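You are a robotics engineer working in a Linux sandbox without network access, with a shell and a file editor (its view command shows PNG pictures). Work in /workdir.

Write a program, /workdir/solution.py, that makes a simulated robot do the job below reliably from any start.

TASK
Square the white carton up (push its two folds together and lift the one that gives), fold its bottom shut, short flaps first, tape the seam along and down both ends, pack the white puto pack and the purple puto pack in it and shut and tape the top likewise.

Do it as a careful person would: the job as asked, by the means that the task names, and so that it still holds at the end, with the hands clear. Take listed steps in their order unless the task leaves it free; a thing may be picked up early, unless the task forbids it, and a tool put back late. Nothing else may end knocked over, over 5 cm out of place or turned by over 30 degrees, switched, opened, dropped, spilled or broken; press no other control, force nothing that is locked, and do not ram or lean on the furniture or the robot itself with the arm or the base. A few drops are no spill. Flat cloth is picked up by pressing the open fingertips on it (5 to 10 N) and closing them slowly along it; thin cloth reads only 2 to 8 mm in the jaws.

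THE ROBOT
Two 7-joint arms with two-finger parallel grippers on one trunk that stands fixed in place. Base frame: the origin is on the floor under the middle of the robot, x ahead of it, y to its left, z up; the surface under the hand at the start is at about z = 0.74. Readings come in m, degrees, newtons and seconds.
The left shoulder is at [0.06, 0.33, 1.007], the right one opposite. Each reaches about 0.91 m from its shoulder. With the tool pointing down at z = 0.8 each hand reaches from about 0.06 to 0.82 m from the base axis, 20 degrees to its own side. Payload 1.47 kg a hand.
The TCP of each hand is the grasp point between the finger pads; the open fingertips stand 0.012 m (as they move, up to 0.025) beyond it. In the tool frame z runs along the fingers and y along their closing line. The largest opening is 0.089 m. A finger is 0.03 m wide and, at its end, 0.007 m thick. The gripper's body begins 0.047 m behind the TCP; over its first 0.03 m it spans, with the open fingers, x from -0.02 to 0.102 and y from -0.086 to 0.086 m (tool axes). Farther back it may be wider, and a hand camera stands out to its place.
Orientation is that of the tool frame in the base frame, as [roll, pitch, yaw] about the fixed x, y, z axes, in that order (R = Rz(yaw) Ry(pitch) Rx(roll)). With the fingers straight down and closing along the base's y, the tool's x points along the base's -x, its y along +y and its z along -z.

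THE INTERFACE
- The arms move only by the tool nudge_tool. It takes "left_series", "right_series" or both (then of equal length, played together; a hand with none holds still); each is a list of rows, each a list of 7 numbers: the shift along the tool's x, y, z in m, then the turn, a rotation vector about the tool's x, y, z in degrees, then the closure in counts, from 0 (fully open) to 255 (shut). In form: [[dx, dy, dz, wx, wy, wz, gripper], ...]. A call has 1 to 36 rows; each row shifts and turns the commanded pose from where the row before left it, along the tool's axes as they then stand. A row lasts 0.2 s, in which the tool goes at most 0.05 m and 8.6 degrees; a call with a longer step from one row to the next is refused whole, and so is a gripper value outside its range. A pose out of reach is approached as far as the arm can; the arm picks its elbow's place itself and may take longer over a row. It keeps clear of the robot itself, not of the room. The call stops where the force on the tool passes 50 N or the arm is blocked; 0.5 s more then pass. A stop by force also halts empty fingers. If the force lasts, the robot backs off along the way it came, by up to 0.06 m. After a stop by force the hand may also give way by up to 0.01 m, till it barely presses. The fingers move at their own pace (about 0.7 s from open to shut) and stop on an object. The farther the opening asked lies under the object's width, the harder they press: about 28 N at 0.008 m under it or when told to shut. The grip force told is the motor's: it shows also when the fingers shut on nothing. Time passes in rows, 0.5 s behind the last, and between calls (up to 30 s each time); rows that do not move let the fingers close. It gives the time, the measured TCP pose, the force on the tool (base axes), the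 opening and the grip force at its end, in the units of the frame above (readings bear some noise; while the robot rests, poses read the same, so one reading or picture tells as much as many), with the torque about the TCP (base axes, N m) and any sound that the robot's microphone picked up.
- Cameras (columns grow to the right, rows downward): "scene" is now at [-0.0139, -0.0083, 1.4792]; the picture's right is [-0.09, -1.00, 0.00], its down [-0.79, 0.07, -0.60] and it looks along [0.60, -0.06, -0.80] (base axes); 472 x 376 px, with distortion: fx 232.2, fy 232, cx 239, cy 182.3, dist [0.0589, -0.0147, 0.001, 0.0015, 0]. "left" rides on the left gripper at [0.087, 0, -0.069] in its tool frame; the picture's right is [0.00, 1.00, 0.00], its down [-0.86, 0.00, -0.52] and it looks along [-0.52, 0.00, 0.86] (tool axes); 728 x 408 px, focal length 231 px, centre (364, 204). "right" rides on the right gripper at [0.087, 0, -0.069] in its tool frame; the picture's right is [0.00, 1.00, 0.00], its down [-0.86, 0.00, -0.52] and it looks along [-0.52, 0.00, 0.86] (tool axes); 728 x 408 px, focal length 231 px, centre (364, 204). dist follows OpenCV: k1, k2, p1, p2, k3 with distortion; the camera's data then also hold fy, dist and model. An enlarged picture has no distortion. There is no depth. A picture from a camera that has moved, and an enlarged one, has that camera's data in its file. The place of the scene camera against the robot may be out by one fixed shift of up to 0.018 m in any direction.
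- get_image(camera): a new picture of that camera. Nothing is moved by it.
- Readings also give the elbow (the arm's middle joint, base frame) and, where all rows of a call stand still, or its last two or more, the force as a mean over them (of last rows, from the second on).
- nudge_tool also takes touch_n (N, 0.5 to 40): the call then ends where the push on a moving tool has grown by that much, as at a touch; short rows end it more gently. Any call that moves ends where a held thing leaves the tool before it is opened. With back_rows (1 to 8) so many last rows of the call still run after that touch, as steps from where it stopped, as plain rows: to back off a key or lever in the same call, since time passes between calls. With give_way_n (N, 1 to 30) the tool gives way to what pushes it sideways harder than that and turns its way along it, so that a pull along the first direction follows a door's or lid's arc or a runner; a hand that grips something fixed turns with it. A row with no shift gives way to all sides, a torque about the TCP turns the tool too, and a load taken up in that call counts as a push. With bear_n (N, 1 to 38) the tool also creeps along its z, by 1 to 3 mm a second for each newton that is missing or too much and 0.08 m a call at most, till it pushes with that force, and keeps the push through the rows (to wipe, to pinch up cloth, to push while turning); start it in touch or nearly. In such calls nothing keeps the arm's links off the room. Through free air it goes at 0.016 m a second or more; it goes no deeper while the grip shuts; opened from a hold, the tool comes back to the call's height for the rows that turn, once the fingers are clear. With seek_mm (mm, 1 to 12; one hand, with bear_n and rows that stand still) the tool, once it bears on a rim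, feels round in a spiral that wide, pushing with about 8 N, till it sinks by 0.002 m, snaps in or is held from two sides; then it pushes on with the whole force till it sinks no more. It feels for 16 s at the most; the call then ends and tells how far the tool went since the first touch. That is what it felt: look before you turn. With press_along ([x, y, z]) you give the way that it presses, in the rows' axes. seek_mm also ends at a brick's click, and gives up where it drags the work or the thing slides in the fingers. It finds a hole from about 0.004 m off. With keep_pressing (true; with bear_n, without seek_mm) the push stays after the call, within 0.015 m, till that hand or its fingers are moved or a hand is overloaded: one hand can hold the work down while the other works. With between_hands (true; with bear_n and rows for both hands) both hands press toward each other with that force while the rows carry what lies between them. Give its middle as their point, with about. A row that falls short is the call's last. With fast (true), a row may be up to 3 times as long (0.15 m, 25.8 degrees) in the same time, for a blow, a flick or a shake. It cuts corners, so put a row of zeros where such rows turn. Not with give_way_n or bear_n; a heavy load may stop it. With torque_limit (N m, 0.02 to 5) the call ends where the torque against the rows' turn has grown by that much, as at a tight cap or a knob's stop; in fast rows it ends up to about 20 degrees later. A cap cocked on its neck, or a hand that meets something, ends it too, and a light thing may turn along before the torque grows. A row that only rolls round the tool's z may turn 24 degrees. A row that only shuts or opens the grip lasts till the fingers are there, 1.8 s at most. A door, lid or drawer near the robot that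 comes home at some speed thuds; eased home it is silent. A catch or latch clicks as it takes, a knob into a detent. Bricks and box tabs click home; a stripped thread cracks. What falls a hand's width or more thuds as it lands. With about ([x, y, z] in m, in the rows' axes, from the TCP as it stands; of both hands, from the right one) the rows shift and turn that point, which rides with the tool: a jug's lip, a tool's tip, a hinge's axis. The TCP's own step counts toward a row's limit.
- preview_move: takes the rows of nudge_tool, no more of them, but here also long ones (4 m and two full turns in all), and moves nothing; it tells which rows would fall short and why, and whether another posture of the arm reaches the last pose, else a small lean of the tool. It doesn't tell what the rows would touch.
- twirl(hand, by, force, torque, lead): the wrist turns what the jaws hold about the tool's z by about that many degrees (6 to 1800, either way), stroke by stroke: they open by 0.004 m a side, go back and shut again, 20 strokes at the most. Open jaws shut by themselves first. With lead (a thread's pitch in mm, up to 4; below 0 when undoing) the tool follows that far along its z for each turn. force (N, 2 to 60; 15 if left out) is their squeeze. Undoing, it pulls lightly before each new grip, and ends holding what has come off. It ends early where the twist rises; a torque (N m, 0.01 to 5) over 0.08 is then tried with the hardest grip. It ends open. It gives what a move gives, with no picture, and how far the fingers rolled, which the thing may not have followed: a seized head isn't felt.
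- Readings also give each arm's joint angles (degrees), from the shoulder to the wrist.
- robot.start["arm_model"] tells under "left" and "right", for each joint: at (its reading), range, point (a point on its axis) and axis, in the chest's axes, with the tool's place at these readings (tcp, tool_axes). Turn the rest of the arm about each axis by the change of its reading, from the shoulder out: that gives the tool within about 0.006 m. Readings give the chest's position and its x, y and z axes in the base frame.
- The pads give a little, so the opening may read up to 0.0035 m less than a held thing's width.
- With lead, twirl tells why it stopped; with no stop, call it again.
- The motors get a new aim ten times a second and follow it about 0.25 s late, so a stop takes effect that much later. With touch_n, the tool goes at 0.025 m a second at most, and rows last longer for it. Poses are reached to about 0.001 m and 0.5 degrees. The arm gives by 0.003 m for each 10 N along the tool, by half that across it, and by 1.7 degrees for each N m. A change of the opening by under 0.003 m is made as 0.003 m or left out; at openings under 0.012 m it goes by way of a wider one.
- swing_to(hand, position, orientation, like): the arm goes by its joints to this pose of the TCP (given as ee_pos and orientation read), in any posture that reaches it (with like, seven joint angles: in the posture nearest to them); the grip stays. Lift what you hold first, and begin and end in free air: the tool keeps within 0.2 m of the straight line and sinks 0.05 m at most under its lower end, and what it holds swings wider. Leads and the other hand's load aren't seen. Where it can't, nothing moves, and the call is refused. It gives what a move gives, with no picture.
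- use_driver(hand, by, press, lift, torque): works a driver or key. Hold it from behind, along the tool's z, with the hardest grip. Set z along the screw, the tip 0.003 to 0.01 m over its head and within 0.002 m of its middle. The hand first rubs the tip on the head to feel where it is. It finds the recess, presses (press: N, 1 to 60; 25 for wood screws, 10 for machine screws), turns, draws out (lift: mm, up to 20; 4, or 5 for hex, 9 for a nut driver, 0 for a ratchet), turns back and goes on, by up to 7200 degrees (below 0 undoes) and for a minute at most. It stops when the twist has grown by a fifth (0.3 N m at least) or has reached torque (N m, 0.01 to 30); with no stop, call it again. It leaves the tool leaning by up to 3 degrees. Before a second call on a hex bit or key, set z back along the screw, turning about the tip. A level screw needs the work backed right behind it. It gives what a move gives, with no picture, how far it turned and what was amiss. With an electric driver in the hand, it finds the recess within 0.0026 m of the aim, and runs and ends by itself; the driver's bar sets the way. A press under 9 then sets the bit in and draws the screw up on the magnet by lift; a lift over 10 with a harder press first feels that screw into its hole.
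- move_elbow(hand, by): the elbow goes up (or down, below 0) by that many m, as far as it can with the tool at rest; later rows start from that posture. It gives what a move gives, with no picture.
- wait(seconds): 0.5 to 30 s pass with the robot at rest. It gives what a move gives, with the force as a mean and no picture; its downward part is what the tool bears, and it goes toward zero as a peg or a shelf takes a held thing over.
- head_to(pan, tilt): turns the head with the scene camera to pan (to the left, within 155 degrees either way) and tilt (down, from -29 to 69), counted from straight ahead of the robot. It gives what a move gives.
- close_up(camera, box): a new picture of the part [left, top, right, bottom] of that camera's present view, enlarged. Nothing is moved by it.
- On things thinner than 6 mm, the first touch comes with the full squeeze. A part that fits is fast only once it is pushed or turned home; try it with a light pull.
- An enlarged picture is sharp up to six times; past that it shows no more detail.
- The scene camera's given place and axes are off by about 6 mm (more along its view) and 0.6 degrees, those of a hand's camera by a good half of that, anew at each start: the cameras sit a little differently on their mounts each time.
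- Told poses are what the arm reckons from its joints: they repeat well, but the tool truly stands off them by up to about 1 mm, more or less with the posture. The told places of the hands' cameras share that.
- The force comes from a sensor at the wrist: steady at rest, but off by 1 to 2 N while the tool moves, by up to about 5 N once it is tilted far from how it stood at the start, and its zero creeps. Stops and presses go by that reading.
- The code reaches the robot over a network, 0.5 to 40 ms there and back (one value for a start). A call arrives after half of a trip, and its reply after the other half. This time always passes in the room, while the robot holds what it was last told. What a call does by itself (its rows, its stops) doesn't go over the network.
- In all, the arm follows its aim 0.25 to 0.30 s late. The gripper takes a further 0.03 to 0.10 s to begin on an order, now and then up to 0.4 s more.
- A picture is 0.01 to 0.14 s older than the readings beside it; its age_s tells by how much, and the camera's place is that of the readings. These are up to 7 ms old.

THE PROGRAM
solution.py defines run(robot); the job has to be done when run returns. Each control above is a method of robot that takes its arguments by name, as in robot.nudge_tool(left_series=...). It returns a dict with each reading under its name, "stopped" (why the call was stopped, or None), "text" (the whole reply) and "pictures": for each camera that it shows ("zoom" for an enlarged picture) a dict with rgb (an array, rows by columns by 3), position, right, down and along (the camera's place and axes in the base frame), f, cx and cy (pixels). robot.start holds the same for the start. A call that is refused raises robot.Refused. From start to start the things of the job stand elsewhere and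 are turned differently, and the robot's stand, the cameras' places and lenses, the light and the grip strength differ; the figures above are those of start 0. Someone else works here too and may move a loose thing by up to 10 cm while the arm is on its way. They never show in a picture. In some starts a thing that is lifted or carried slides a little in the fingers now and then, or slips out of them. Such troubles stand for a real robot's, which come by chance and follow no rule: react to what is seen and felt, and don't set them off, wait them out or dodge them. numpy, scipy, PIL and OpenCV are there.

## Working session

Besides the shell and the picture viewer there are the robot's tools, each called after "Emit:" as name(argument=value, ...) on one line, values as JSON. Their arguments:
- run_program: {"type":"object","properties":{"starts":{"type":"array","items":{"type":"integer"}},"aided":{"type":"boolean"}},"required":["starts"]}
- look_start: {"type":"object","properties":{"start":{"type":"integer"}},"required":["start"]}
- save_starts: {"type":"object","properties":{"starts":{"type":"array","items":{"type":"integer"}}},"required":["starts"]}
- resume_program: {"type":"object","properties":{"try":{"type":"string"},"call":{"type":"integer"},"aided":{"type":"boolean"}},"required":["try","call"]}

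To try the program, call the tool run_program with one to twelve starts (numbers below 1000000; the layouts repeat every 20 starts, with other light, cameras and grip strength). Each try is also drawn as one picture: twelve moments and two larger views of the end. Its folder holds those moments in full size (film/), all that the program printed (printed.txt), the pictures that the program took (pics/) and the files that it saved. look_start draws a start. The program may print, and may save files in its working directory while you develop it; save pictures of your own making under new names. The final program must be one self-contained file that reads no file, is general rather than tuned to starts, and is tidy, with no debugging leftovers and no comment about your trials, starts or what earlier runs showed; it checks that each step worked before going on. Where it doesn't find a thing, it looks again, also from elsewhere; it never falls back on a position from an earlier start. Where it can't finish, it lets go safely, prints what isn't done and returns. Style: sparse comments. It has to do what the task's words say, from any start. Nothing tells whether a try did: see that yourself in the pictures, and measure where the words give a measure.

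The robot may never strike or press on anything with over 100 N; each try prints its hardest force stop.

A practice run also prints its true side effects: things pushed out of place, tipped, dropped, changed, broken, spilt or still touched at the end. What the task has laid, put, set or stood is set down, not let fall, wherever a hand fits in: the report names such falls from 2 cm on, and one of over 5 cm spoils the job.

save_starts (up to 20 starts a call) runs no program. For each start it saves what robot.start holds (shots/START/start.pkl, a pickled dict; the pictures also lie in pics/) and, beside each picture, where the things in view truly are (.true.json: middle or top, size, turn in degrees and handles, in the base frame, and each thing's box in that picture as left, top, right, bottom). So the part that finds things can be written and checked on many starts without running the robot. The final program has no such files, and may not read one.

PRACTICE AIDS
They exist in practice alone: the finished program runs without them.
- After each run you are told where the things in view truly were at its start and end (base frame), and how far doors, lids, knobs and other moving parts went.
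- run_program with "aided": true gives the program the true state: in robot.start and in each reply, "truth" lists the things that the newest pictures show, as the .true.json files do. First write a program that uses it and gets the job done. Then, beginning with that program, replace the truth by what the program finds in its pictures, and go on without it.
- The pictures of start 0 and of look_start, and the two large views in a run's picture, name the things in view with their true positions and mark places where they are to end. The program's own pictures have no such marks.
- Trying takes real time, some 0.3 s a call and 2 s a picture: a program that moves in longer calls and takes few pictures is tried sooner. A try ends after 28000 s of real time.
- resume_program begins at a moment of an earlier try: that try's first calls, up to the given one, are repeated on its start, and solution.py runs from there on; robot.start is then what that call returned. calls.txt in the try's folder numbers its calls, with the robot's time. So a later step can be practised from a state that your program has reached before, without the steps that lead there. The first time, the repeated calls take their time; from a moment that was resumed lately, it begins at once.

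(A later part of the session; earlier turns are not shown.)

```bash
cd /workdir && cat dev/src/b_see.py dev/src/b_eyes.py
```

```text
# ---- pictures

WOOD = vec(0.25, 0.24)                    # hues as (ln R/G, ln G/B)
HUES = np.array([(0.03, 0.06), (0.75, 0.09), (0.75, 0.09), (0.41, 0.62), (0.32, -0.5), (0.14, 0.5)])
CARD, HUB, RED, AMBER, PURPLE, YELLOW, LIGHT, OTHER = range(8)


class View:
    """A camera's picture as maps: how much each pixel is of each hue, and how light."""

    def __init__(self, picture, shift=0):
        self.origin = vec(*picture["position"]) + shift
        self.axes = np.array([picture["right"], picture["down"], picture["along"]], float)
        self.lens = picture["f"], picture.get("fy", picture["f"]), picture["cx"], picture["cy"]
        self.distortion = picture.get("dist", (0, 0))[:2]
        log = np.log(cv2.GaussianBlur(np.float32(picture["rgb"]), (0, 0), 0.8) + 6)
        a, b = log[..., 0] - log[..., 1] - WOOD[0], log[..., 1] - log[..., 2] - WOOD[1]
        lit = np.clip(2 * (log.max(2) - 3), 0, 1)
        self.maps = [np.float32(lit * np.clip(np.minimum(a * u + b * v, 1) - abs(a * v - b * u), 0, 1))
                     for u, v in (HUES - WOOD) / ((HUES - WOOD) ** 2).sum(1, keepdims=True)] + [log[..., 1]]
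        self.reddish = a - b > 0.2
        self.maps[YELLOW] = np.minimum(2 * cv2.GaussianBlur(self.maps[YELLOW], (0, 0), 2), 1)

    def read(self, layer, points, shifts=np.zeros((1, 3))):
        """The map at the points (columns) under each shift (rows); NaN outside the picture."""
        x, y, z = np.float32(self.axes @ shifts.T)[:, :, None] + np.float32(self.axes @ (points - self.origin).T)[:, None]
        z = np.maximum(z, 0.01)
        x, y = x / z, y / z
        (fx, fy, cx, cy), (k1, k2) = self.lens, self.distortion
        r2 = np.minimum(x * x + y * y, 3)
        bulge = 1 + k1 * r2 + k2 * r2 * r2
        return cv2.remap(self.maps[layer], np.float32(cx + fx * bulge * x), np.float32(cy + fy * bulge * y),
                         cv2.INTER_LINEAR, borderValue=np.nan)

    def contrast(self, line):
        """How clearly an edge or a streak shows along a straight line of points."""
        away = line[0] - self.origin
        across = unit(np.cross(line[-1] - line[0], away)) * max(0.003, 1.2 * np.linalg.norm(away) / self.lens[0])
        light = self.read(LIGHT, line, np.outer((1, -1, 0), across))
        return abs(np.nan_to_num(np.tanh(6 * (light - np.roll(light, 1, 0)))).mean(1)).max()

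    def hub(self, normal):
        """The middle of the gun's red hub if it faces that way, and by how much it is then out of round."""
        outlines = cv2.findContours(np.uint8(self.reddish), cv2.RETR_EXTERNAL, cv2.CHAIN_APPROX_NONE)[0]
        rim = max(outlines, key=lambda o: cv2.contourArea(o) ** 2 / len(o) ** 2, default=np.zeros((0, 1, 2)))[:, 0]
        rim = rim[rim[:, 1] > 1]
        if len(rim) < 150:
            return None, np.inf
        rays = np.c_[(rim - self.lens[2:]) / self.lens[:2], np.ones(len(rim))] @ self.axes
        plane = frame(normal, self.axes[0])
        flat = (rays / -(rays @ normal)[:, None]) @ plane[:, :2]
        middle = np.linalg.lstsq(np.c_[2 * flat, np.ones(len(flat))], (flat ** 2).sum(1), rcond=None)[0][:2]
        radii = np.linalg.norm(flat - middle, axis=1)
        return self.origin + 0.038 / radii.mean() * plane @ vec(*middle, -1), radii.std() / radii.mean()


class Prism:
    """A convex outline (anticlockwise) drawn out from low to high, as a part of a thing's shape."""

    def __init__(self, hue, outline, low, high, axes=np.eye(3), origin=np.zeros(3)):
        foot, top = (origin + np.c_[outline, np.full(len(outline), z)] @ axes.T for z in (low, high))
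        sides = np.cross(np.roll(foot, -1, 0) - foot, axes[:, 2])
        self.hue = hue
        self.normals = np.vstack([sides / np.linalg.norm(sides, axis=1, keepdims=True), -axes[:, 2], axes[:, 2]])
        self.bounds = (self.normals * np.vstack([foot, foot[0], top[0]])).sum(1)
        self.edges = np.vstack([foot, top, foot]), np.vstack([np.roll(foot, -1, 0), np.roll(top, -1, 0), top])

    def cast(self, eye, rays):
        """How far along each ray it is met, and its normal there."""
        facing = rays @ self.normals.T + 1e-12
        reach = (self.bounds - self.normals @ eye) / facing
        entry = np.where(facing < 0, reach, 0)
        met = entry.max(1) < np.where(facing > 0, reach, np.inf).min(1)
        return np.where(met, entry.max(1), np.inf), self.normals[entry.argmax(1)]


def oblong(x0, x1, y0, y1):
    return np.array([(x0, y0), (x1, y0), (x1, y1), (x0, y1)])


def disc(x, y, radius, corners=16):
    return vec(x, y) + radius * np.array([heading(360 * i / corners)[:2] for i in range(corners)])


class Probes:
    """Pairs of points astride the edges of a shape as a camera sees it, with the hues that they should show."""

    def __init__(self, shape, eye, astride, spacing):
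        starts, ends = (np.vstack([part.edges[i] for part in shape]) for i in (0, 1))
        counts = np.int32(np.cumsum(np.linalg.norm(ends - starts, axis=1)) / spacing)
        counts = np.diff(np.r_[0, counts])
        edge = np.repeat(np.arange(len(counts)), counts)
        points = starts[edge] + np.concatenate([(np.arange(n) + 0.5) / max(n, 1) for n in counts])[:, None] * (ends - starts)[edge]
        across = np.cross((ends - starts)[edge], points - eye)
        across *= astride / np.linalg.norm(across, axis=1, keepdims=True)
        one = np.vstack([points + across, points - across])
        other = np.roll(one, len(points), 0)
        depths, normals = map(np.array, zip(*(part.cast(eye, one - eye) for part in shape)))
        first, depth = depths.argmin(0), depths.min(0)
        hue = np.where(depth < np.inf, np.array([part.hue for part in shape])[first], OTHER)
        normal = normals[first, np.arange(len(one))]
        border = hue != np.roll(hue, len(points))
        crease = ((normal * np.roll(normal, len(points), 0)).sum(1) < 0.9) | (np.roll(depth, len(points)) > depth + 0.04)
        self.borders = [(h, one[border & (hue == h)], other[border & (hue == h)]) for h in set(hue[border]) - {OTHER}]
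        self.fills = [(h, one[~border & (hue == h)][::4]) for h in set(hue[~border]) - {OTHER}]
        marked = (border | crease) & (hue != OTHER)
        self.marks = one[marked], other[marked]

    def score(self, view, R, shifts, shading):
        """How well the picture shows them when turned by R and shifted, from 0 to about 1."""
        read = lambda layer, points: view.read(layer, points @ R.T, shifts)
        if not self.borders:
            return 0.0
        fit = np.prod([np.maximum(np.nan_to_num(np.tanh(1.5 * (read(h, inner) - read(h, outer)))).mean(1), 0) + 0.01
                       for h, inner, outer in self.borders], 0) ** (1 / len(self.borders))
        if shading:
            steps = np.tanh(5 * abs(read(LIGHT, self.marks[0]) - read(LIGHT, self.marks[1])))
            fit = (1 - shading) * fit + shading * np.nan_to_num(steps).mean(1)
        if self.fills:
            fit = fit * np.nan_to_num(np.hstack([read(h, points) for h, points in self.fills]), nan=0.7).mean(1)
        return fit


def match(shape, views, at, yaw, reach, swivel, stance=np.eye(3), shading=0.0):
    """The best (score, place, yaw) of a shape that slides and swivels around the given ones."""
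    ticks = np.linspace(-reach, reach, 2 * int(np.clip(reach / 0.01, 4, 15)) + 1)
    pitch = ticks[1] - ticks[0]
    shifts = at + np.array([(x, y, 0) for x in ticks for y in ticks])
    yaws = yaw + np.linspace(-swivel, swivel, 2 * int(np.clip(swivel / 6, 3, 30)) + 1)
    scores = np.zeros((len(yaws), len(shifts)))
    for view in views:
        astride = max(0.9 * pitch, 1.5 * np.linalg.norm(view.origin - at) / view.lens[0])
        for i, angle in enumerate(yaws):
            R = turn(Z, angle) @ stance
            if i == 0 or swivel > 10:
                middle = R if swivel > 10 else turn(Z, yaw) @ stance
                probes = Probes(shape, middle.T @ (view.origin - at), astride, 3 * astride)
            scores[i] += probes.score(view, R, shifts, shading) / len(views)
    weights = np.maximum(scores - 0.9 * scores.max(), 0) ** 2
    i, j = np.unravel_index(scores.argmax(), scores.shape)
    weights *= (abs(np.arange(len(yaws)) - i) < 3)[:, None] & (np.linalg.norm(shifts - shifts[j], axis=1) < 2.5 * pitch)
    weights[i, j] += 1e-9
    return scores[i, j], weights.sum(0) @ shifts / weights.sum(), weights.sum(1) @ yaws / weights.sum()


def refine(shape, view, at, yaw, stance=np.eye(3)):
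    fit = 0, at, yaw
    for reach, swivel, shading in ((0.028, 9, 0.1), (0.01, 4, 0.3), (0.004, 1.5, 0.5)):
        fit = match(shape, [view], *fit[1:], reach, swivel, stance, shading)
    return fit


# ---- the things

PACKS, GUN = ("white pack", "purple pack"), "tape gun"
FORWARD = frame(-Z, X)                    # tool down, its camera on the far side
HELD = turn(Y, -46.5) @ FORWARD           # the tool on the gun, whose tail then bears on the palm
ROLLER = vec(0.1415, -0.0505, 0.030)      # in the gun's frame: x to the nose, z off its plate
HANDLE, BUTT, ROLL = vec(-0.058, -0.017, 0.0294), vec(-0.128, -0.017, 0.03), vec(0.035, 0.011, 0.051)
OPEN, SHUT = (0, 0, 0, 0), (90, 90, 90, 90)


def gun_shape(plate):
    outline = np.array([(-0.041, -0.032), (0.144, -0.058), (0.148, -0.04), (0.06, 0.024), (-0.041, 0.024)])
    return [Prism(RED, oblong(-0.152, -0.026, -0.028, -0.006), 0.014, 0.044), Prism(plate, outline, 0, 0.003),
            Prism(AMBER, disc(*ROLL[:2], 0.055, 20), 0.005, 0.05), Prism(HUB, disc(*ROLL[:2], 0.038, 20), 0.004, 0.051)]


def pack_shape(hue):
    buns = (-0.072, -0.024, 0.024, 0.072)
    return ([Prism(CARD, oblong(-0.099, 0.099, -0.029, 0.029), 0, 0.015)]
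            + [Prism(hue, disc(x, 0, 0.023, 10), 0.02, 0.024) for x in buns]
            + [Prism(YELLOW, disc(x, 0, 0.008, 6), 0.039, 0.04) for x in buns if hue == CARD])


# How each loose thing may lie: its shape, its axes and the height of its origin.
STANCES = {"white pack": {"right way up": (pack_shape(CARD), np.eye(3), 0)},
           "purple pack": {"right way up": (pack_shape(PURPLE), np.eye(3), 0)},
           GUN: {"right way up": (gun_shape(OTHER), np.eye(3), 0),
                 "over": (gun_shape(CARD), turn(X, 180), 0.056),
                 "on edge": (gun_shape(OTHER), turn(Y, -22) @ turn(X, -90), 0.052)}}


class Place:
    """Where and how a loose thing lies."""

    def __init__(self, centre, yaw, stance="right way up", score=1.0, view=None):
        self.centre, self.yaw, self.stance = vec(centre[0], centre[1], TABLE), yaw, stance
        self.score, self.view = score, view

    def near(self, other, distance):
        return np.linalg.norm(self.centre - other.centre) < distance

    def of_gun(self, point):
        """Where a point of the gun's frame is, keeping its height."""
        lying = STANCES[GUN][self.stance][1] @ point
        return self.centre + turn(Z, self.yaw) @ vec(*lying[:2], point[2])


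class Box(Place):
    """The carton, with the angles of its front flaps (near, right, far, left when on top) and back flaps."""

    HEIGHTS = {"flat": 0.004, "lying": 0.078, "inverted": 0.1255, "upright": 0.0515}

    def __init__(self, centre, yaw, stance, flaps=OPEN, back=0):
        super().__init__(centre, yaw, stance)
        self.flaps, self.back = flaps, back
        self.far, self.left = heading(yaw), heading(yaw + 90)
        self.height = self.HEIGHTS[stance]
        self.top = self.centre + (self.height + 0.05) * Z
        self.face = self.top + 0.0015 * Z

    def at(self, centre, yaw):
        return Box(centre, yaw, self.stance, self.flaps, self.back)

    def folded(self, flaps):
        return Box(self.centre, self.yaw, self.stance, flaps, self.back)

    def shape(self):
        axis, across = (-X, Z) if self.stance in ("flat", "lying") else (Z, X)
        skew = 2 if self.stance == "flat" else 90
        rise, middle = 0.153 * (sin(skew) * across - cos(skew) * Y), self.height * Z
        corners = [middle + side * 0.1115 * Y + level * rise / 2 for side, level in ((1, -1), (-1, -1), (-1, 1), (1, 1))]
        panels = []
        for a, b, angle in zip(corners, np.roll(corners, -1, 0), self.flaps):
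            along, half, centre = unit(b - a), np.linalg.norm(b - a) / 2, (a + b) / 2
            inward = np.cross(along, axis) * np.sign(np.cross(along, axis) @ (middle - a))
            hinge = (0.05 if half > 0.1 else 0.047) * axis
            for origin, way, length, width in (
                    (centre - 0.05 * axis, axis, 0.1, half),
                    (centre + hinge, cos(angle) * axis + sin(angle) * inward, 0.0755, half - 0.002),
                    (centre - hinge, sin(self.back) * inward - cos(self.back) * axis, 0.0755, half - 0.002)):
                panels.append(Prism(CARD, oblong(0, length, -width, width), -0.0015, 0.0015,
                                    np.column_stack([way, along, np.cross(way, along)]), origin))
        return panels


class Eyes:
    """Finds the things in pictures and judges the work on the carton."""

    def __init__(self, robot):
        self.robot = robot
        self.scene_shift, self.bias = np.zeros(3), np.zeros(3)

    def view(self, camera):
        return View(self.robot.get_image(camera=camera)["pictures"][camera], self.scene_shift * (camera == "scene"))

    def thing(self, name, camera, around, wide=False):
        """The thing within 0.15 m of that point, or within twice that; None if it isn't seen."""
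        view = self.view(camera)
        best = Place(around, 0, score=0)
        for offset in [(0, 0)] + wide * list(itertools.product((-0.14, 0.14), repeat=2)):
            for stance, (shape, axes, height) in STANCES[name].items():
                fit = match(shape, [view], around + vec(*offset, height), 0, 0.15, 180 if name == GUN else 90, axes)
                _, rough, way = match(shape, [view], *fit[1:], 0.06, 10, axes)
                # A pack also looks like itself when it is one bun out.
                for out in (0,) if name == GUN else (0, -0.048, 0.048):
                    score, at, yaw = refine(shape, view, rough + out * heading(way), way, axes)
                    if score > best.score:
                        best = Place(at, wrap(yaw), stance, score, view)
            if best.score > 0.42:
                break
        return best if best.score > 0.11 else None

    @staticmethod
    def table_end(gun):
        """How far the table goes to the right of the gun."""
        ys = gun.centre[1] - np.arange(0.08, 0.35, 0.004)
        line = np.array([(gun.centre[0], y, TABLE) for y in ys])
        grey = np.nan_to_num(gun.view.read(CARD, line, np.outer(np.linspace(0, 0.15, 9), X))).mean(0) > 0.3
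        return ys[grey.argmax() if grey.any() else -1]

    def search(self, box):
        """Roughly where the carton is, looked for over the whole width of the table."""
        views = [self.view(camera) for camera in ("left", "right", "scene")]
        _, at, yaw = max((match(box.shape(), views, vec(0.47, y, TABLE), 0, 0.25, 90) for y in (-0.3, 0.1)), key=lambda fit: fit[0])
        return box.at(at, yaw)

    def carton(self, *guesses):
        """The guess that the carton is most like, at the place where it is seen; None if it isn't."""
        self.views = [self.view(camera) for camera in ("left", "right", "scene")]
        fits = []
        for box in guesses:
            _, at, yaw = match(box.shape(), self.views, box.centre, box.yaw, 0.15, 36)
            scores, places, yaws = zip(*(refine(box.shape(), view, at, yaw) for view in self.views))
            fits.append((np.mean(scores) * np.exp(-np.linalg.norm(places[0] - places[1]) / 0.03), box, places, yaws))
        score, box, places, yaws = max(fits, key=lambda fit: fit[0])
        if score < 0.11:
            return None
        centre = (places[0] + places[1]) / 2 - self.bias
        for view, place in zip(self.views, places):
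            view.origin += centre - place
        self.scene_shift = np.clip(self.scene_shift + centre - places[2], -0.035, 0.035)
        return box.at(centre, (yaws[0] + yaws[1]) / 2)

    def moved(self, box):
        views = [self.view(camera) for camera in ("left", "right", "scene")]
        score, at, _ = match(box.shape(), views, box.centre, box.yaw, 0.12, 18)
        return np.linalg.norm(at - box.centre) > 0.02 and score > 1.4 * match(box.shape(), views, box.centre, box.yaw, 0.01, 2)[0]

    def reversed(self, flat):
        """Whether the slots between the flat carton's upper flaps lie right of its middle."""
        line = flat.centre + 0.006 * Z + np.outer(np.r_[-0.12:-0.055:14j, 0.055:0.12:14j], flat.far)

        def darkness(side):
            shifts = np.outer(0.035 * side + np.linspace(-0.012, 0.012, 25), flat.left)
            light = [np.nan_to_num(view.read(LIGHT, line, shifts)).mean(1) for view in self.views[:2]]
            return (np.median(light, 1) - np.min(light, 1)).sum()

        return darkness(-1) > 2 * darkness(1)

    def flap(self, box, out):
        """The angle at which the free edge of the flap on that side shows best."""
        half, width, low = (0.0765, 0.1, 0) if abs(out @ box.far) > 0.5 else (0.1115, 0.06, 0.003)
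        hinge = box.top + half * out - low * Z + np.outer(np.linspace(-width, width, 20), np.cross(Z, out))
        return max(range(-20, 101, 5),
                   key=lambda a: sum(view.contrast(hinge + 0.0755 * (cos(a) * Z - sin(a) * out)) for view in self.views))

    def taped(self, box):
        """Whether tape covers the seam and runs down both ends."""
        astride = np.outer((-0.008, 0.008), box.far)
        for view, out in zip(self.views, (box.left, -box.left)):
            seam = box.face + np.outer(np.linspace(0, 0.1, 20), out)
            tail = box.face + 0.113 * out - np.outer(np.linspace(0.015, 0.035, 10), Z)
            if min((view.read(AMBER, line, astride) > 0.25).mean() for line in (seam, tail)) < 0.85:
                return False
        return True

    def inside(self, name, box, side):
        """Whether the left camera sees the pack's buns along that wall of the carton."""
        line = box.centre + 0.04 * Z + np.outer(np.linspace(-0.09, 0.09, 46), box.left)
        shifts = np.outer(side * np.linspace(0.015, 0.06, 16), box.far)
        hue, least = (PURPLE, 0.3) if name == "purple pack" else (YELLOW, 0.05)
        return np.nan_to_num(self.view("left").read(hue, line, shifts)).mean(1).max() > least

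    def held_gun(self, p, R):
        """The tool's axes in the frame of the gun that it holds, and the hub's place in the tool's frame."""
        view = self.view("right")
        axes = min((turn(Y, pitch) @ HELD for pitch in np.arange(-30, 30, 0.5)), key=lambda a: view.hub(R @ a[2])[1])
        hub, miss = view.hub(R @ axes[2])
        if miss > 0.03:
            raise Trouble("the tape gun isn't seen in the hand")
        return axes, R.T @ (hub - p)
```

```bash
cd /workdir && cat dev/src/d_log.py dev/exp_drop.py dev/exp_whole.py dev/ev.sh dev/build.sh
```

```text
import inspect
np.set_printoptions(precision=3, suppress=True, linewidth=200)
import builtins, traceback
_LOG = None
def print(*a, **k):
    global _LOG
    if __name__ == 'solution': return builtins.print(*a, **k)
    _LOG = _LOG or open('log.txt', 'w')
    builtins.print(*a, **k, file=_LOG, flush=True)
def guarded(fn):
    def run(robot):
        try: fn(robot)
        except Exception as e:
            print(traceback.format_exc()); builtins.print('FAILED', repr(e)[:200], [f'{f.name}:{f.lineno}' for f in traceback.extract_tb(e.__traceback__)][-5:])
    return run
def _where():
    f = [x for x in inspect.stack(0) if x.frame.f_locals.get('self').__class__.__name__ == 'Job']
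    return f"{f[0].function}:{f[0].lineno}" if f else ''
def _logged(fn):
    def w(self, *a, **k):
        hs = [a[0]] if isinstance(a[0], str) else list(a[0])
        try:
            return fn(self, *a, **k)
        finally:
            n = self.now; o = f"{n['time']:.0f} {_where()} {'SW' if fn.__name__ == 'swing' else ''}"
            for h in hs:
                p = self.pose(h)[0]; e = (p - self.aim[h][0]) * 1000
                o += f" {h[0]}{p} F{self.force(h)}" + (f" e{e.round(0)}" if np.linalg.norm(e) > 2 else '')
                if fn.__name__ == 'swing' or k.get('step') == 0.04: o += f" q{np.degrees(self.joints(h)).round(0)}"
            extra = [l for l in n.get('text', '').split('\n') if not l.startswith(('time', 'left_', 'right_', 'chest', 'head', 'stopped', 'truth')) and 'joints allow' not in l and l.strip()]
            if extra: o += ' !! ' + ' | '.join(extra)[:400]
            print(' '.join(o.replace('. ', ' ').replace('.]', ']').replace('[ ', '[').split()), (n['stopped'] or '').replace('the force on the tool changed by as much as was asked', 'touch').replace('stopped in ', '').split(';')[0][:90], n.get('sound') or '')
    return w
Hands.move = _logged(Hands.move); Hands.swing = _logged(Hands.swing)
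_init = Hands.__init__
def _hands(self, robot):
    if 'arm_model' not in robot.start: robot.start['arm_model'] = ARM_MODEL
    _init(self, robot)
    for h in HANDS:
        if self.now[h + '_grip_force'] > 5: self.grip[h] = 255 if self.gap(h) < 0.04 else 125
Hands.__init__ = _hands
ARM_MODEL = {"left": {"at": [40.29, -7.44, -11.89, 121.38, -1.65, 65.94, -150.81], "range": [[-175.0, 175.0], [-116.0, 118.0], [-175.0, 175.0], [-3.0, 181.0], [-175.0, 175.0], [-95.0, 178.0], [-175.0, 175.0]], "point": [[0.06, 0.33, 0.0], [0.06, 0.33, 0.0], [0.031, 0.3545, 0.2905], [0.0769, 0.3299, 0.2972], [0.3786, 0.164, 0.2281], [0.3786, 0.164, 0.2281], [0.4449, 0.1269, 0.1311]], "axis": [[0.0, 0.0, -1.0], [0.6466, 0.7628, 0.0], [0.0988, -0.0838, -0.9916], [0.477, 0.8785, -0.0267], [-0.7971, 0.4452, 0.4081], [0.4874, 0.8732, -0.0004], [0.0006, 0.0001, 1.0]], "slides": [False, False, False, False, False, False, False], "tcp": [0.4448, 0.1269, -0.0187], "tool_axes": [[-1.0, -0.0004, 0.0006], [-0.0004, 1.0, -0.0001], [-0.0006, -0.0001, -1.0]]}, "right": {"at": [81.35, -31.15, -48.09, 121.83, -23.01, 80.95, -138.48], "range": [[-175.0, 175.0], [-116.0, 118.0], [-175.0, 175.0], [-3.0, 181.0], [-175.0, 175.0], [-95.0, 178.0], [-175.0, 175.0]], "point": [[0.06, -0.33, 0.0], [0.06, -0.33, 0.0], [0.0372, -0.4798, 0.2508], [0.0804, -0.456, 0.2689], [0.362, -0.2469, 0.2853], [0.362, -0.2469, 0.2853], [0.4189, -0.1966, 0.1883]], "axis": [[0.0, 0.0, 1.0], [-0.9886, 0.1504, 0.0], [-0.0778, -0.5114, 0.8558], [-0.5646, 0.7301, 0.3849], [0.7391, 0.6548, -0.1578], [-0.6633, 0.7484, -0.0012], [0.0004, -0.0012, -1.0]], "slides": [False, False, False, False, False, False, False], "tcp": [0.419, -0.1968, 0.0385], "tool_axes": [[-1.0, -0.0004, -0.0004], [-0.0004, 1.0, -0.0012], [0.0004, -0.0012, -1.0]]}}


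# vision logging: every view is saved with the truth, where there is one
import pickle
_T, _N = {}, [0]
def _view(self, camera):
    r = self.robot.get_image(camera=camera); p = dict(r['pictures'][camera]); fresh = set()
    for t in r.get('truth') or []: _T[t['name']] = t; fresh.add(t['name'])
    _N[0] += 1; q = dict(p); q['rgb'] = cv2.imencode('.png', np.asarray(p['rgb']))[1]
    pickle.dump(dict(where=_where(), by=inspect.stack(0)[1].function, camera=camera, pics={camera: q}, truth=dict(_T), fresh=fresh, shift=self.scene_shift), open(f'view{_N[0]:03d}.pkl', 'wb'))
    return View(p, self.scene_shift * (camera == "scene"))
Eyes.view = _view
def _box_truth(stance):
    P = lambda n: vec(*_T['white carton ' + n]['centre'])
    if stance == 'flat':
        a, b = P('left wall'), P('back wall'); u = unit((b - a) * [1, 1, 0]); return a + .111 * u, np.degrees(np.arctan2(u[1], u[0])) + 90
    a, b = P('left wall'), P('right wall'); d = a - b
    return (a + b) / 2, wrap(np.degrees(np.arctan2(d[1], d[0])) - 90, 180)
def _told(name):
    fn = getattr(Eyes, name)
    def w(self, *a, **k):
        r = fn(*a, **k) if name == 'table_end' else fn(self, *a, **k); o = r
        try:
            if isinstance(r, Box):
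                o = f"{r.stance} {r.centre[:2]} {r.yaw:.1f}"
                c, y = _box_truth(r.stance); o += f" err{((r.centre - c)[:2] * 1000).round()} {wrap(r.yaw - y):.1f}"
            elif isinstance(r, Place):
                o = f"{a[0]} {r.stance.split()[0]} {r.centre[:2]} {r.yaw:.0f} s={r.score:.2f}"
                t = _T['red tape gun' if a[0] == GUN else a[0].replace(' ', ' puto ')]
                o += f" err{((r.centre - t['centre'])[:2] * 1000).round()} {wrap(r.yaw - t['yaw'], 180):.0f} t{t.get('tilt')}"
            elif name == 'held_gun':
                o = f"pitch {np.degrees(rotvec(r[0] @ HELD.T)[1]):.1f} grip {((ROLL - r[0] @ r[1] - HANDLE) * 1000).round()}"
        except KeyError: pass
        if name != 'moved' or r: print(f'   V{_N[0]} {name}', o)
        return r
    setattr(Eyes, name, w)
for _n in 'thing table_end search carton moved reversed flap taped inside held_gun'.split(): _told(_n)


class Dropper:
    """Practice only: lets the gun go at a random moment of its flight."""
    def __init__(s, robot, per):
        s.r, s.start, s.Refused, s.job = robot, robot.start, robot.Refused, None
        s.rng = np.random.default_rng(int(abs(sum(robot.start['left_ee_pos'])) * 1e4) + int(robot.start['pictures']['scene']['rgb'].sum()) % 100000)
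        s.left = {'inverted': per, 'upright': per}; s.clock = None; s.cut = False
    def __getattr__(s, k): return getattr(s.r, k)
    def armed(s):
        j = s.job; w = _where().split(':')[0]
        if not j or j.hands.load['right'] != GUN or not j.hold: s.clock = None; s.cut = False; return False
        if w == 'roll': s.rolled = True
        if not s.left.get(j.box.stance): return False
        if s.clock is None:
            s.rolled = False
            s.clock = s.rng.uniform(.6, 8.5) if s.left[j.box.stance] > 1 else s.rng.uniform(8.5, 21)
            s.late = s.left[j.box.stance] == 1
        if s.late and not j.intended: s.clock = s.clock if hasattr(s, 'x') and s.x is s.clock else s.clock; return False
        return w in ('take_gun', 'put_gun', 'tape_first_end') or (w == 'tape_second_end' and j.intended)
    def drop(s, rows):
        s.left[s.job.box.stance] -= 1; s.clock = None
        s.r.nudge_tool(right_series=rows + [[0] * 6 + [150]] * 2)
        r = dict(s.r.nudge_tool(right_series=[[0] * 6 + [255]] * 3))
        print('DROP', _where(), np.round(r['right_ee_pos'], 3))
        r['stopped'] = 'stopped in row 1 (right hand): the held thing left the tool'
        return r
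    def due(s, dt):
        s.clock -= dt
        return s.clock - 8.5 * s.late < 0
    def nudge_tool(s, **k):
        rows = k.get('right_series')
        if s.armed() and rows and 'touch_n' not in k and s.due(.2 * len(rows)):
            n = max(1, len(rows) + int((s.clock - 8.5 * s.late) / .2))
            return s.drop(rows[:n - 1] + [rows[n - 1][:6] + [150]])
        return s.r.nudge_tool(**k)
    def swing_to(s, **k):
        if s.armed() and k['hand'] == 'right' and s.due(3):
            f = np.clip(1 + (s.clock - 8.5 * s.late) / 3, .1, .95); H = s.job.hands
            q = H.joints('right') * (1 - f) + f * np.radians(k['like']); p, R = H.arms['right'].chain(q)[:2]
            s.r.swing_to(hand='right', position=p.tolist(), orientation=Rotation.from_matrix(R).as_euler('xyz', degrees=True).tolist(), like=np.degrees(q).tolist())
            return s.drop([])
        return s.r.swing_to(**k)


def run(robot):
    d = Dropper(robot, 3); job = d.job = Job(d)
    for name, step, *how in job.steps():
        try: job.attempt(name, step, *how)
        except Trouble as why:
            builtins.print(f"Not done: {name} ({why})"); return
    print("The carton is done")
run = guarded(run)


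run = guarded(run)
#!/bin/bash
# ev.sh RUN[_startN] [width]: troubles, sounds and in-hand poses of each start
case $1 in *_*) P=/workdir/runs/$1;; *) P="/workdir/runs/$1_start*";; esac
for d in $P; do echo "== ${d##*/}"; grep -E "^[A-Za-z][A-Za-z_ ]+: |^The carton|heard: [^r]|^solution.Trouble|^Trouble" $d/log.txt | sed 's/ q\[[^]]*\]//; s/\b0\./\./g; s/ [rl]\[[^]]*\]//; s/!! heard://; s/  */ /g; s/; the commanded pose.*//; s/stopped in row [0-9]* //; s/ e\[[^]]*\]//' | cut -c1-${2:-110} | tr '\n' ';' ; echo; done
#!/bin/bash
# build.sh: solution.py for practice (with logging and dev/exp.py); build.sh final: without them
cd /workdir; S=dev/src; cat $S/a_motion.py $S/b_see.py $S/b_eyes.py $S/c_job.py > solution.py
[ "$1" = final ] || cat $S/d_log.py dev/exp.py >> solution.py; python3 -m py_compile solution.py
```

```bash
cd /workdir && for d in runs/069_start*; do echo "== $d"; grep -E "^DROP|thing tape gun|^[A-Za-z][A-Za-z_ ]+: |carton (inv|upr|lying)" $d/log.txt | sed 's/\b0\./\./g; s/; the commanded pose.*//; s/  */ /g' | awk '/DROP/{p=1} p' | cut -c1-130 | head -70; done 2>&1 | head -150
```

```text
== runs/069_start11
DROP take_gun:1160 [ .381 -.338 1.147]
tape the bottom: stopped in row 1 (right hand): the held thing left the tool
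backing off: the tape gun isn't seen in the hand
backing off: the tape gun isn't seen in the hand
 V68 carton inverted [ .41 -.06] .6 err[-6. 2.] -.2
 V71 carton inverted [ .409 -.059] .5 err[-6. 4.] -.3
 V72 thing tape gun right [ .55 -.359] -1 s=.59 err[5. 4.] 0 t0
 V73 thing tape gun right [ .548 -.359] -1 s=.53 err[3. 4.] -0 t0
 V74 thing tape gun right [ .489 -.497] 5 s=.55 err[3. 4.] -1 t0
 V80 carton inverted [ .41 -.157] -.2 err[-6. 2.] .0
DROP take_gun:1160 [ .403 -.34 1.105]
tape the bottom: stopped in row 1 (right hand): the held thing left the tool
 V87 carton inverted [ .409 -.15 ] .4 err[-6. 3.] -.1
 V88 thing tape gun right [ .463 -.42 ] 44 s=.25 err[4. 6.] -0 t0
 V89 thing tape gun right [ .463 -.421] 44 s=.42 err[4. 5.] 0 t0
 V90 thing tape gun right [ .488 -.497] 5 s=.55 err[3. 4.] -1 t0
DROP tape_second_end:1262 [.409 .076 1.042]
tape the bottom: stopped in row 1 (right hand): the held thing left the tool
backing off: the tape gun isn't seen in the hand
backing off: the tape gun isn't seen in the hand
 V100 carton inverted [ .586 -.053] 6.6 err[243. 367.] -8.5
 V103 carton inverted [ .662 -.04 ] 17.0 err[319. 380.] 1.9
tape the bottom: the carton is nowhere to be seen
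 V112 carton inverted [ .586 -.056] .6 err[243. 363.] -14.5
 V121 carton inverted [ .331 -.417] 11.5 err[-12. 2.] -3.6
 V122 thing tape gun on [ .533 -.386] -26 s=.20 err[ 25. -12.] -31 t90
 V123 thing tape gun on [ .498 -.39 ] -2 s=.20 err[-10. -16.] -7 t90
 V124 thing tape gun on [ .539 -.39 ] -11 s=.26 err[ 31. -16.] -16 t90
 V125 thing tape gun on [ .546 -.395] 4 s=.24 err[ 38. -21.] -1 t90
 V126 thing tape gun on [ .555 -.399] 49 s=.22 err[ 47. -25.] 44 t90
 V127 thing tape gun on [ .494 -.396] 3 s=.23 err[-14. -22.] -2 t90
 V128 thing tape gun over [.763 .318] 150 s=.18 err[255. 692.] -35 t90
 V129 thing tape gun over [.707 .308] -127 s=.15 err[199. 682.] 48 t90
tape the bottom: out of the left arm's reach
 V132 carton inverted [ .329 -.425] 10.2 err[-14. -6.] -4.9
 V133 thing tape gun on [ .495 -.397] 4 s=.22 err[-13. -23.] -1 t90
 V134 thing tape gun on [ .546 -.392] -11 s=.22 err[ 38. -18.] -16 t90
 V135 thing tape gun on [ .546 -.395] 4 s=.19 err[ 38. -21.] -1 t90
 V136 thing tape gun on [ .558 -.395] 54 s=.21 err[ 50. -21.] 49 t90
 V137 thing tape gun on [ .493 -.397] 4 s=.22 err[-15. -23.] -1 t90
 V138 thing tape gun over [.764 .318] 152 s=.17 err[256. 692.] -33 t90
 V139 thing tape gun over [.707 .308] -128 s=.15 err[199. 682.] 47 t90
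tape the bottom: out of the left arm's reach
 V142 carton inverted [ .328 -.418] 9.6 err[-15. 1.] -5.5
 V143 thing tape gun on [ .546 -.393] 5 s=.19 err[ 38. -19.] -0 t90
 V144 thing tape gun on [ .54 -.391] -11 s=.28 err[ 32. -17.] -16 t90
 V145 thing tape gun on [ .504 -.398] 5 s=.27 err[ -4. -24.] 0 t90
 V146 thing tape gun on [ .553 -.399] 50 s=.22 err[ 45. -25.] 45 t90
 V147 thing tape gun on [ .499 -.396] 3 s=.24 err[ -9. -22.] -2 t90
 V148 thing tape gun over [.763 .318] 150 s=.17 err[255. 692.] -35 t90
 V149 thing tape gun over [.707 .308] -127 s=.16 err[199. 682.] 48 t90
tape the bottom: out of the left arm's reach
 V152 carton inverted [ .329 -.419] 10.3 err[-14. 1.] -4.8
 V153 thing tape gun on [ .548 -.392] 4 s=.19 err[ 40. -18.] -1 t90
 V154 thing tape gun on [ .539 -.389] -12 s=.20 err[ 31. -15.] -17 t90
 V155 thing tape gun on [ .539 -.395] 6 s=.24 err[ 31. -21.] 1 t90
 V156 thing tape gun on [ .557 -.4 ] 51 s=.22 err[ 49. -26.] 46 t90
 V157 thing tape gun on [ .493 -.396] 3 s=.23 err[-15. -22.] -2 t90
 V158 thing tape gun over [.769 .319] 157 s=.17 err[261. 693.] -28 t90
 V159 thing tape gun over [.745 .339] 33 s=.14 err[237. 713.] 28 t90
tape the bottom: out of the left arm's reach
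 V162 carton inverted [ .33 -.425] 10.6 err[-13. -5.] -4.4
 V163 thing tape gun on [ .497 -.397] 4 s=.23 err[-11. -23.] -1 t90
 V164 thing tape gun on [ .54 -.39] -11 s=.26 err[ 32. -16.] -16 t90
 V165 thing tape gun on [ .535 -.391] -3 s=.20 err[ 27. -17.] -8 t90
 V166 thing tape gun on [ .556 -.4 ] 52 s=.21 err[ 48. -26.] 47 t90
 V167 thing tape gun on [ .493 -.396] 3 s=.23 err[-15. -22.] -2 t90
 V168 thing tape gun over [.763 .318] 152 s=.17 err[255. 692.] -33 t90
 V169 thing tape gun over [.742 .336] 33 s=.14 err[234. 710.] 28 t90
tape the bottom: out of the left arm's reach
== runs/069_start3
DROP tape_second_end:1264 [ .412 -.049 1.148]
tape the bottom: stopped in row 1 (right hand): the held thing left the tool
 V70 carton inverted [ .411 -.244] -1.0 err[-1. -1.] -.2
 V73 carton inverted [ .411 -.244] -1.2 err[-1. -1.] -.5
 V74 thing tape gun right [ .488 -.451] 6 s=.55 err[1. 1.] -0 t0
turn it on its side: stopped in row 2 (right hand): the arm was blocked
backing off: stopped in row 3 (right hand): the arm was blocked (hand on something outside)
backing off: stopped in row 1 (right hand): the arm was blocked (hand on something outside)
backing off: stopped in row 3 (right hand): the arm was blocked (hand on something outside)
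 V80 carton inverted [ .411 -.243] -1.0 err[-1. -1.] -.2
turn it on its side: stopped in row 6 (right hand): the arm was blocked
backing off: stopped in row 3 (right hand): the arm was blocked (hand on something outside)
backing off: stopped in row 1 (right hand): the arm was blocked (hand on something outside)
 V83 carton inverted [ .411 -.243] -.9 err[-1. -1.] -.2
turn it on its side: stopped in row 6 (right hand): the arm was blocked
backing off: stopped in row 3 (right hand): the arm was blocked (hand on something outside)
backing off: stopped in row 3 (right hand): the arm was blocked (hand on something outside)
backing off: stopped in row 3 (right hand): the arm was blocked (hand on something outside)
 V86 carton inverted [ .411 -.244] -1.3 err[-1. -1.] -.5
turn it on its side: stopped in row 6 (right hand): the arm was blocked (hand on something outside)
backing off: stopped in row 3 (right hand): the arm was blocked (hand on something outside)
backing off: stopped in row 3 (right hand): the arm was blocked (hand on something outside)
backing off: stopped in row 3 (right hand): the arm was blocked (hand on something outside)
 V89 carton inverted [ .411 -.243] -1.1 err[-1. -1.] -.3
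turn it on its side: stopped in row 6 (right hand): the arm was blocked
backing off: stopped in row 3 (right hand): the arm was blocked (hand on something outside)
backing off: stopped in row 1 (right hand): the arm was blocked (hand on something outside)
backing off: stopped in row 3 (right hand): the arm was blocked (hand on something outside)
 V92 carton inverted [ .411 -.243] -.9 err[-1. -1.] -.1
turn it on its side: stopped in row 6 (right hand): the arm was blocked
backing off: stopped in row 3 (right hand): the arm was blocked (hand on something outside)
backing off: stopped in row 3 (right hand): the arm was blocked (hand on something outside)
 V95 carton inverted [ .411 -.243] -.7 err[-1. -1.] .0
turn it on its side: stopped in row 6 (right hand): the arm was blocked
turn it on its side: stopped (right hand): the arm was blocked (hand on something outside)
 V98 carton inverted [ .41 -.243] -1.3 err[-1. -1.] -.5
 V104 carton lying [ .41 -.081] -.2 err[ . -.] -.2
 V110 carton upright [ .41 -.099] -.0 err[-. -9.] -.0
 V119 carton upright [ .418 -.09 ] -.9 err[ . -1.] .1
 V128 carton upright [ .41 -.088] .0 err[ . -1.] .0
 V134 carton upright [ .41 -.089] .0 err[-. -1.] -.5
 V140 carton upright [ .409 -.089] -.1 err[-1. -1.] -.7
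 V146 carton upright [ .41 -.089] .1 err[ . -1.] -.4
 V147 thing tape gun right [ .488 -.452] 6 s=.57 err[1. .] -0 t0
 V153 carton upright [ .41 -.161] -.1 err[-. -1.] -.1
DROP take_gun:1158 [ .426 -.414 1.07 ]
tape the top: stopped in row 1 (right hand): the held thing left the tool
 V160 carton upright [ .41 -.159] .0 err[ . -1.] -.2
 V161 thing tape gun over [ .402 -.504] 47 s=.51 err[3. 4.] 1 t176
 V162 thing tape gun over [ .4 -.505] 46 s=.54 err[1. 3.] 0 t176
 V163 thing tape gun over [ .399 -.433] 48 s=.53 err[1. 4.] 1 t176
 V164 thing tape gun right [ .441 -.459] 5 s=.33 err[2. .] -0 t0
 V165 thing tape gun right [ .49 -.452] 5 s=.56 err[2. .] -1 t0
DROP tape_second_end:1264 [.413 .072 .994]
tape the top: stopped in row 1 (right hand): the held thing left the tool
DROP put_gun:1177 [ .437 -.48 .95 ]
backing off: stopped in row 1 (right hand): the held thing left the tool
 V174 carton upright [ .41 -.163] -.0 err[ . -1.] -.0
 V175 thing tape gun over [ .456 -.473] 76 s=.41 err[. 1.] 1 t176
 V176 thing tape gun over [ .458 -.395] 79 s=.51 err[-. 3.] 0 t176
put the tape gun back: an arm fell short of its aim
backing off: an arm fell short of its aim
backing off: an arm fell short of its aim
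backing off: an arm fell short of its aim
 V179 carton upright [ .406 -.125] 2.8 err[ . -1.] -.5
 V180 thing tape gun on [ .28 -.452] 0 s=.39 err[ 8. -25.] 0 t90
 V181 thing tape gun on [ .275 -.454] 0 s=.51 err[ 3. -27.] 0 t90
 V182 thing tape gun over [ .277 -.348] 26 s=.42 err[2. 3.] 1 t176
 V183 thing tape gun over [ .351 -.347] 25 s=.49 err[2. 4.] 0 t176
put the tape gun back: out of the right arm's reach
== runs/069_start6
DROP take_gun:1160 [ .488 -.332 1.141]
tape the bottom: stopped in row 1 (right hand): the held thing left the tool
 V65 carton inverted [ .497 -.153] -.3 err[-2. .] -.0
 V66 thing tape gun over [ .796 -.172] 83 s=.17 err[256. 273.] 78 t0
 V67 thing tape gun over [ .868 -.266] 80 s=.20 err[328. 179.] 75 t0
 V68 thing tape gun over [ .303 -.14 ] 124 s=.13 err[-237. 305.] -61 t0
 V69 thing tape gun over [ .245 -.276] 76 s=.17 err[-295. 169.] 71 t0
```

```bash
cd /workdir && for d in runs/069_start6 runs/069_start9; do echo "== $d"; grep -E "^DROP|thing tape gun|^[A-Za-z][A-Za-z_ ]+: |carton (inv|upr|lying)" $d/log.txt | sed 's/\b0\./\./g; s/; the commanded pose.*//; s/  */ /g' | awk '/DROP/{p=1} p' | cut -c1-130 | head -42; done 2>&1; grep -n -B3 -A6 "^DROP" runs/069_start6/log.txt | cut -c1-200 | head -20
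```

```text
== runs/069_start6
DROP take_gun:1160 [ .488 -.332 1.141]
tape the bottom: stopped in row 1 (right hand): the held thing left the tool
 V65 carton inverted [ .497 -.153] -.3 err[-2. .] -.0
 V66 thing tape gun over [ .796 -.172] 83 s=.17 err[256. 273.] 78 t0
 V67 thing tape gun over [ .868 -.266] 80 s=.20 err[328. 179.] 75 t0
 V68 thing tape gun over [ .303 -.14 ] 124 s=.13 err[-237. 305.] -61 t0
 V69 thing tape gun over [ .245 -.276] 76 s=.17 err[-295. 169.] 71 t0
 V70 thing tape gun over [ .306 -.017] 149 s=.14 err[-234. 428.] -36 t0
 V71 thing tape gun over [ .23 -.2 ] 60 s=.12 err[-310. 245.] 55 t0
 V72 thing tape gun over [ .599 -.194] 85 s=.11 err[ 59. 251.] 80 t0
 V73 thing tape gun over [ .803 -.12 ] 83 s=.18 err[263. 325.] 78 t0
tape the bottom: out of the right arm's reach
 V76 carton inverted [ .497 -.153] -.4 err[-2. .] -.1
 V77 thing tape gun over [ .869 -.259] 84 s=.20 err[329. 186.] 79 t0
 V78 thing tape gun over [ .567 -.121] 54 s=.11 err[ 27. 324.] 49 t0
 V79 thing tape gun over [ .8 -.049] 84 s=.17 err[260. 396.] 79 t0
 V80 thing tape gun over [ .311 -.397] -98 s=.16 err[-229. 48.] 77 t0
 V81 thing tape gun over [ .297 -.323] 99 s=.16 err[-243. 122.] -86 t0
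tape the bottom: out of the right arm's reach
 V85 carton inverted [ .497 -.153] -.4 err[-2. .] -.2
 V86 thing tape gun over [ .87 -.26] 84 s=.21 err[330. 185.] 79 t0
 V87 thing tape gun over [ .584 -.125] 83 s=.15 err[ 44. 320.] 78 t0
 V88 thing tape gun over [ .875 -.269] 87 s=.20 err[335. 176.] 82 t0
 V89 thing tape gun over [ .311 -.397] -98 s=.16 err[-229. 48.] 77 t0
 V90 thing tape gun over [ .27 -.443] 106 s=.15 err[-270. 2.] -79 t0
tape the bottom: out of the right arm's reach
 V94 carton inverted [ .497 -.153] -.4 err[-2. 1.] -.1
 V95 thing tape gun over [ .869 -.26 ] 83 s=.20 err[329. 185.] 78 t0
 V96 thing tape gun over [ .568 -.123] 55 s=.12 err[ 28. 322.] 50 t0
 V97 thing tape gun over [ .8 -.048] 84 s=.17 err[260. 397.] 79 t0
 V98 thing tape gun over [ .311 -.398] -99 s=.15 err[-229. 47.] 76 t0
 V99 thing tape gun over [ .264 -.397] 52 s=.15 err[-276. 48.] 47 t0
tape the bottom: out of the right arm's reach
 V103 carton inverted [ .497 -.153] -.3 err[-2. 1.] -.1
 V104 thing tape gun over [ .869 -.261] 84 s=.21 err[329. 184.] 79 t0
 V105 thing tape gun over [ .571 -.118] 57 s=.12 err[ 31. 327.] 52 t0
 V106 thing tape gun over [ .8 -.048] 84 s=.17 err[260. 397.] 79 t0
 V107 thing tape gun over [ .311 -.397] -98 s=.16 err[-229. 48.] 77 t0
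 V108 thing tape gun over [ .269 -.443] 105 s=.15 err[-271. 2.] -80 t0
 V109 thing tape gun over [ .596 -.192] 85 s=.12 err[ 56. 253.] 80 t0
 V110 thing tape gun over [ .802 -.129] 83 s=.17 err[262. 316.] 78 t0
tape the bottom: out of the right arm's reach
== runs/069_start9
DROP tape_second_end:1264 [ .504 -.02 1.144]
tape the bottom: stopped in row 1 (right hand): the held thing left the tool
 V67 carton inverted [ .503 -.235] -3.5 err[-2. -.] -.1
 V70 carton inverted [ .503 -.235] -3.6 err[-1. -.] -.2
 V71 thing tape gun over [ .789 -.276] 72 s=.17 err[ 256. -259.] -22 t90
 V72 thing tape gun over [ .829 -.396] 72 s=.19 err[ 296. -379.] -22 t90
 V73 thing tape gun over [ .757 -.373] 71 s=.16 err[ 224. -356.] -23 t90
 V74 thing tape gun over [ .829 -.388] 72 s=.18 err[ 296. -371.] -22 t90
 V75 thing tape gun on [ .478 -.287] -91 s=.22 err[ -55. -270.] -5 t90
 V76 thing tape gun on [ .526 -.01 ] -116 s=.18 err[-7. 7.] -30 t90
 V77 thing tape gun on [ .567 -.019] 99 s=.43 err[34. -2.] 5 t90
 V78 thing tape gun on [ .47 -.239] -95 s=.20 err[ -63. -222.] -9 t90
 V79 thing tape gun over [ .556 -.225] -126 s=.15 err[ 23. -208.] -40 t90
 V80 thing tape gun on [ .469 -.07 ] -88 s=.17 err[-64. -53.] -2 t90
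 V81 thing tape gun on [ .467 -.359] -91 s=.22 err[ -66. -342.] -5 t90
 V82 thing tape gun on [ .464 -.33 ] -94 s=.23 err[ -69. -313.] -8 t90
 V83 thing tape gun on [ .478 -.049] -89 s=.20 err[-55. -32.] -3 t90
 V84 thing tape gun on [ .567 -.017] 99 s=.42 err[34. .] 5 t90
 V85 thing tape gun on [ .451 -.243] -104 s=.24 err[ -82. -226.] -18 t90
 V86 thing tape gun on [ .522 -.327] -79 s=.19 err[ -11. -310.] 7 t90
 V87 thing tape gun over [ .757 -.373] 71 s=.18 err[ 224. -356.] -23 t90
 V88 thing tape gun over [ .523 -.052] -81 s=.21 err[-10. -35.] 5 t90
 V89 thing tape gun on [ .524 -.153] -99 s=.19 err[ -9. -136.] -13 t90
 V90 thing tape gun on [ .567 -.018] 99 s=.41 err[34. -1.] 5 t90
 V91 thing tape gun on [ .489 -.23 ] -87 s=.19 err[ -44. -213.] -1 t90
lay the tape gun aside: the left hand finds nothing to bear on
 V94 carton inverted [ .542 -.282] 5.5 err[-2. -1.] -.2
 V97 carton inverted [ .542 -.281] 5.3 err[-2. .] -.3
 V98 thing tape gun on [.564 .001] 90 s=.27 err[29. 24.] 0 t90
 V99 thing tape gun over [ .759 -.373] 72 s=.17 err[ 224. -350.] -18 t90
 V100 thing tape gun over [ .83 -.389] 73 s=.18 err[ 295. -366.] -17 t90
 V101 thing tape gun on [ .524 -.192] -88 s=.43 err[ -11. -169.] 2 t90
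lay the tape gun aside: out of the left arm's reach
 V104 carton inverted [ .542 -.281] 5.4 err[-2. -.] -.3
 V105 thing tape gun on [.564 .019] 91 s=.34 err[29. 42.] 1 t90
 V106 thing tape gun on [ .565 -.02 ] 91 s=.36 err[30. 3.] 1 t90
 V107 thing tape gun over [ .424 -.027] 79 s=.36 err[3. 4.] 1 t176
 V108 thing tape gun over [.426 .065] 79 s=.30 err[2. 4.] -0 t176
 V109 thing tape gun over [ .358 -.138] -100 s=.20 err[ -66. -199.] 1 t176
 V110 thing tape gun over [.427 .067] 79 s=.59 err[3. 6.] -0 t176
 V111 thing tape gun on [ .521 -.221] -85 s=.21 err[ 92. -188.] -85 t0
 V112 thing tape gun on [ .526 -.346] -85 s=.22 err[ 97. -313.] -85 t0
138-324 grip_gun:1047 r[0.484 -0.468 0.77 ] F[0.6 -0.7 -0.6]  
139-   V62 held_gun pitch 0.5 grip [-4. -4.  4.]
140-327 take_gun:1158 r[0.508 -0.38 1.07 ] F[0 0 -4.9] q[-38 -37 29 147 53 28 -46]  
141:DROP take_gun:1160 [ 0.488 -0.332  1.141]
142-331 take_gun:1160 SW r[0.488 -0.332 1.141] F[0 0 -0.6] q[-10 -41 6 144 20 33 -82] !! heard: thud row 1 (right hand): the held thing left the tool 
143-tape the bottom: stopped in row 1 (right hand): the held thing left the tool
144-333 free_hand:1295 l[0.499 -0.119 0.961] F[-0.2 -0.5 2 ]  
145-333 free_hand:1295 l[0.499 -0.119 0.961] F[-0.2 -0.5 2 ]  
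146-336 free_hand:1296 l[0.498 -0.119 1.07 ] F[-0.6 0 -0.2]  
147-336 free_hand:1296 l[0.498 -0.119 1.07 ] F[-0.6 0 -0.2]  
```

```bash
cd /workdir && grep -l "held thing left" runs/*/log.txt | while read f; do case $f in *067*|*068*|*069*) continue;; esac; grep -E "held thing left" $f | grep -E "^[0-9]" | sed "s|^|$(echo $f | cut -d/ -f2) |; s/\b0\./\./g; s/ q\[[^]]*\]//" | cut -c1-150; done | head -50
```

```text
041_start6 511 tape:590 l[.478 -.048 .925] F[.1 0 -.2] row 3 (left hand): the held thing left the tool 
057_start26 275 take_gun:653 r[.483 -.507 .958] F[.2 .1 -.4] !! heard: thud row 7 (right hand): the held thing left the tool 
059_start25 376 put_gun:679 SW r[.41 -.355 1.177] F[0 .3 4.2] !! heard: thud stopped (right hand): the held thing left the tool 
059_start25 523 pack:445 l[.403 .337 .895] F[-.6 -.1 .2] !! stops so far: 1 row 4 (left hand): the held thing left the tool 
059_start27 365 put_gun:681 r[.503 -.47 1.094] F[.2 .1 3.8] !! heard: thud row 7 (right hand): the held thing left the tool 
059_start30 263 take_gun:673 r[.492 -.482 1.08 ] F[0 -.4 -.3] row 11 (right hand): the held thing left the tool 
059_start33 365 put_gun:681 r[.442 -.492 .859] F[.3 -.6 4.7] row 16 (right hand): the held thing left the tool 
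059_start35 269 take_gun:673 r[.501 -.385 1.138] F[.3 .2 0 ] !! heard: thud row 17 (right hand): the held thing left the tool 
059_start39 287 roll:705 r[.474 -.317 1.065] F[-.4 0 4.1] !! heard: thud row 7 (right hand): the held thing left the tool 
060_start30 60 l[.676 .246 .923] F[.1 .1 -1.8] r[.493 -.501 .923] F[-.1 -.3 -.6] row 4 (right hand): the held thing left the tool 
061_start27 397 take_gun:1124 r[.506 -.448 .912] F[.3 -.2 -.5] row 6 (right hand): the held thing left the tool 
061_start27 539 take_gun:1124 r[.492 -.423 .955] F[.3 -.3 .4] row 6 (right hand): the held thing left the tool 
061_start27 580 take_gun:1124 r[.492 -.432 .934] F[.1 -.5 -.2] row 6 (right hand): the held thing left the tool 
061_start27 650 free_hand:1259 r[.489 -.421 1.145] F[0 .2 -.5] !! heard: thud row 14 (right hand): the held thing left the tool 
064_start27 82 set_pack:781 l[.473 .187 .871] F[-.1 -.3 -.4] row 6 (left hand): the held thing left the tool 
065_start43 423 put_gun:1154 SW r[.413 -.376 1.151] F[0 .3 4.2] !! heard: thud stopped (right hand): the held thing left the tool 
065_start43 542 upend_gun:1081 r[.448 -.519 1.067] F[-.2 -.1 .5] row 16 (right hand): the held thing left the tool 
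065_start46 498 pack:811 l[.44 .345 .909] F[0 0 .5] row 5 (left hand): the held thing left the tool 
065_start48 779 put_gun:1156 r[.444 -.491 .903] F[-.2 0 3.9] !! heard: thud row 6 (right hand): the held thing left the tool 
066_start51 725 take_gun:1149 r[.437 -.528 .879] F[.1 .3 -4.6] row 4 (left hand): the held thing left the tool 
```

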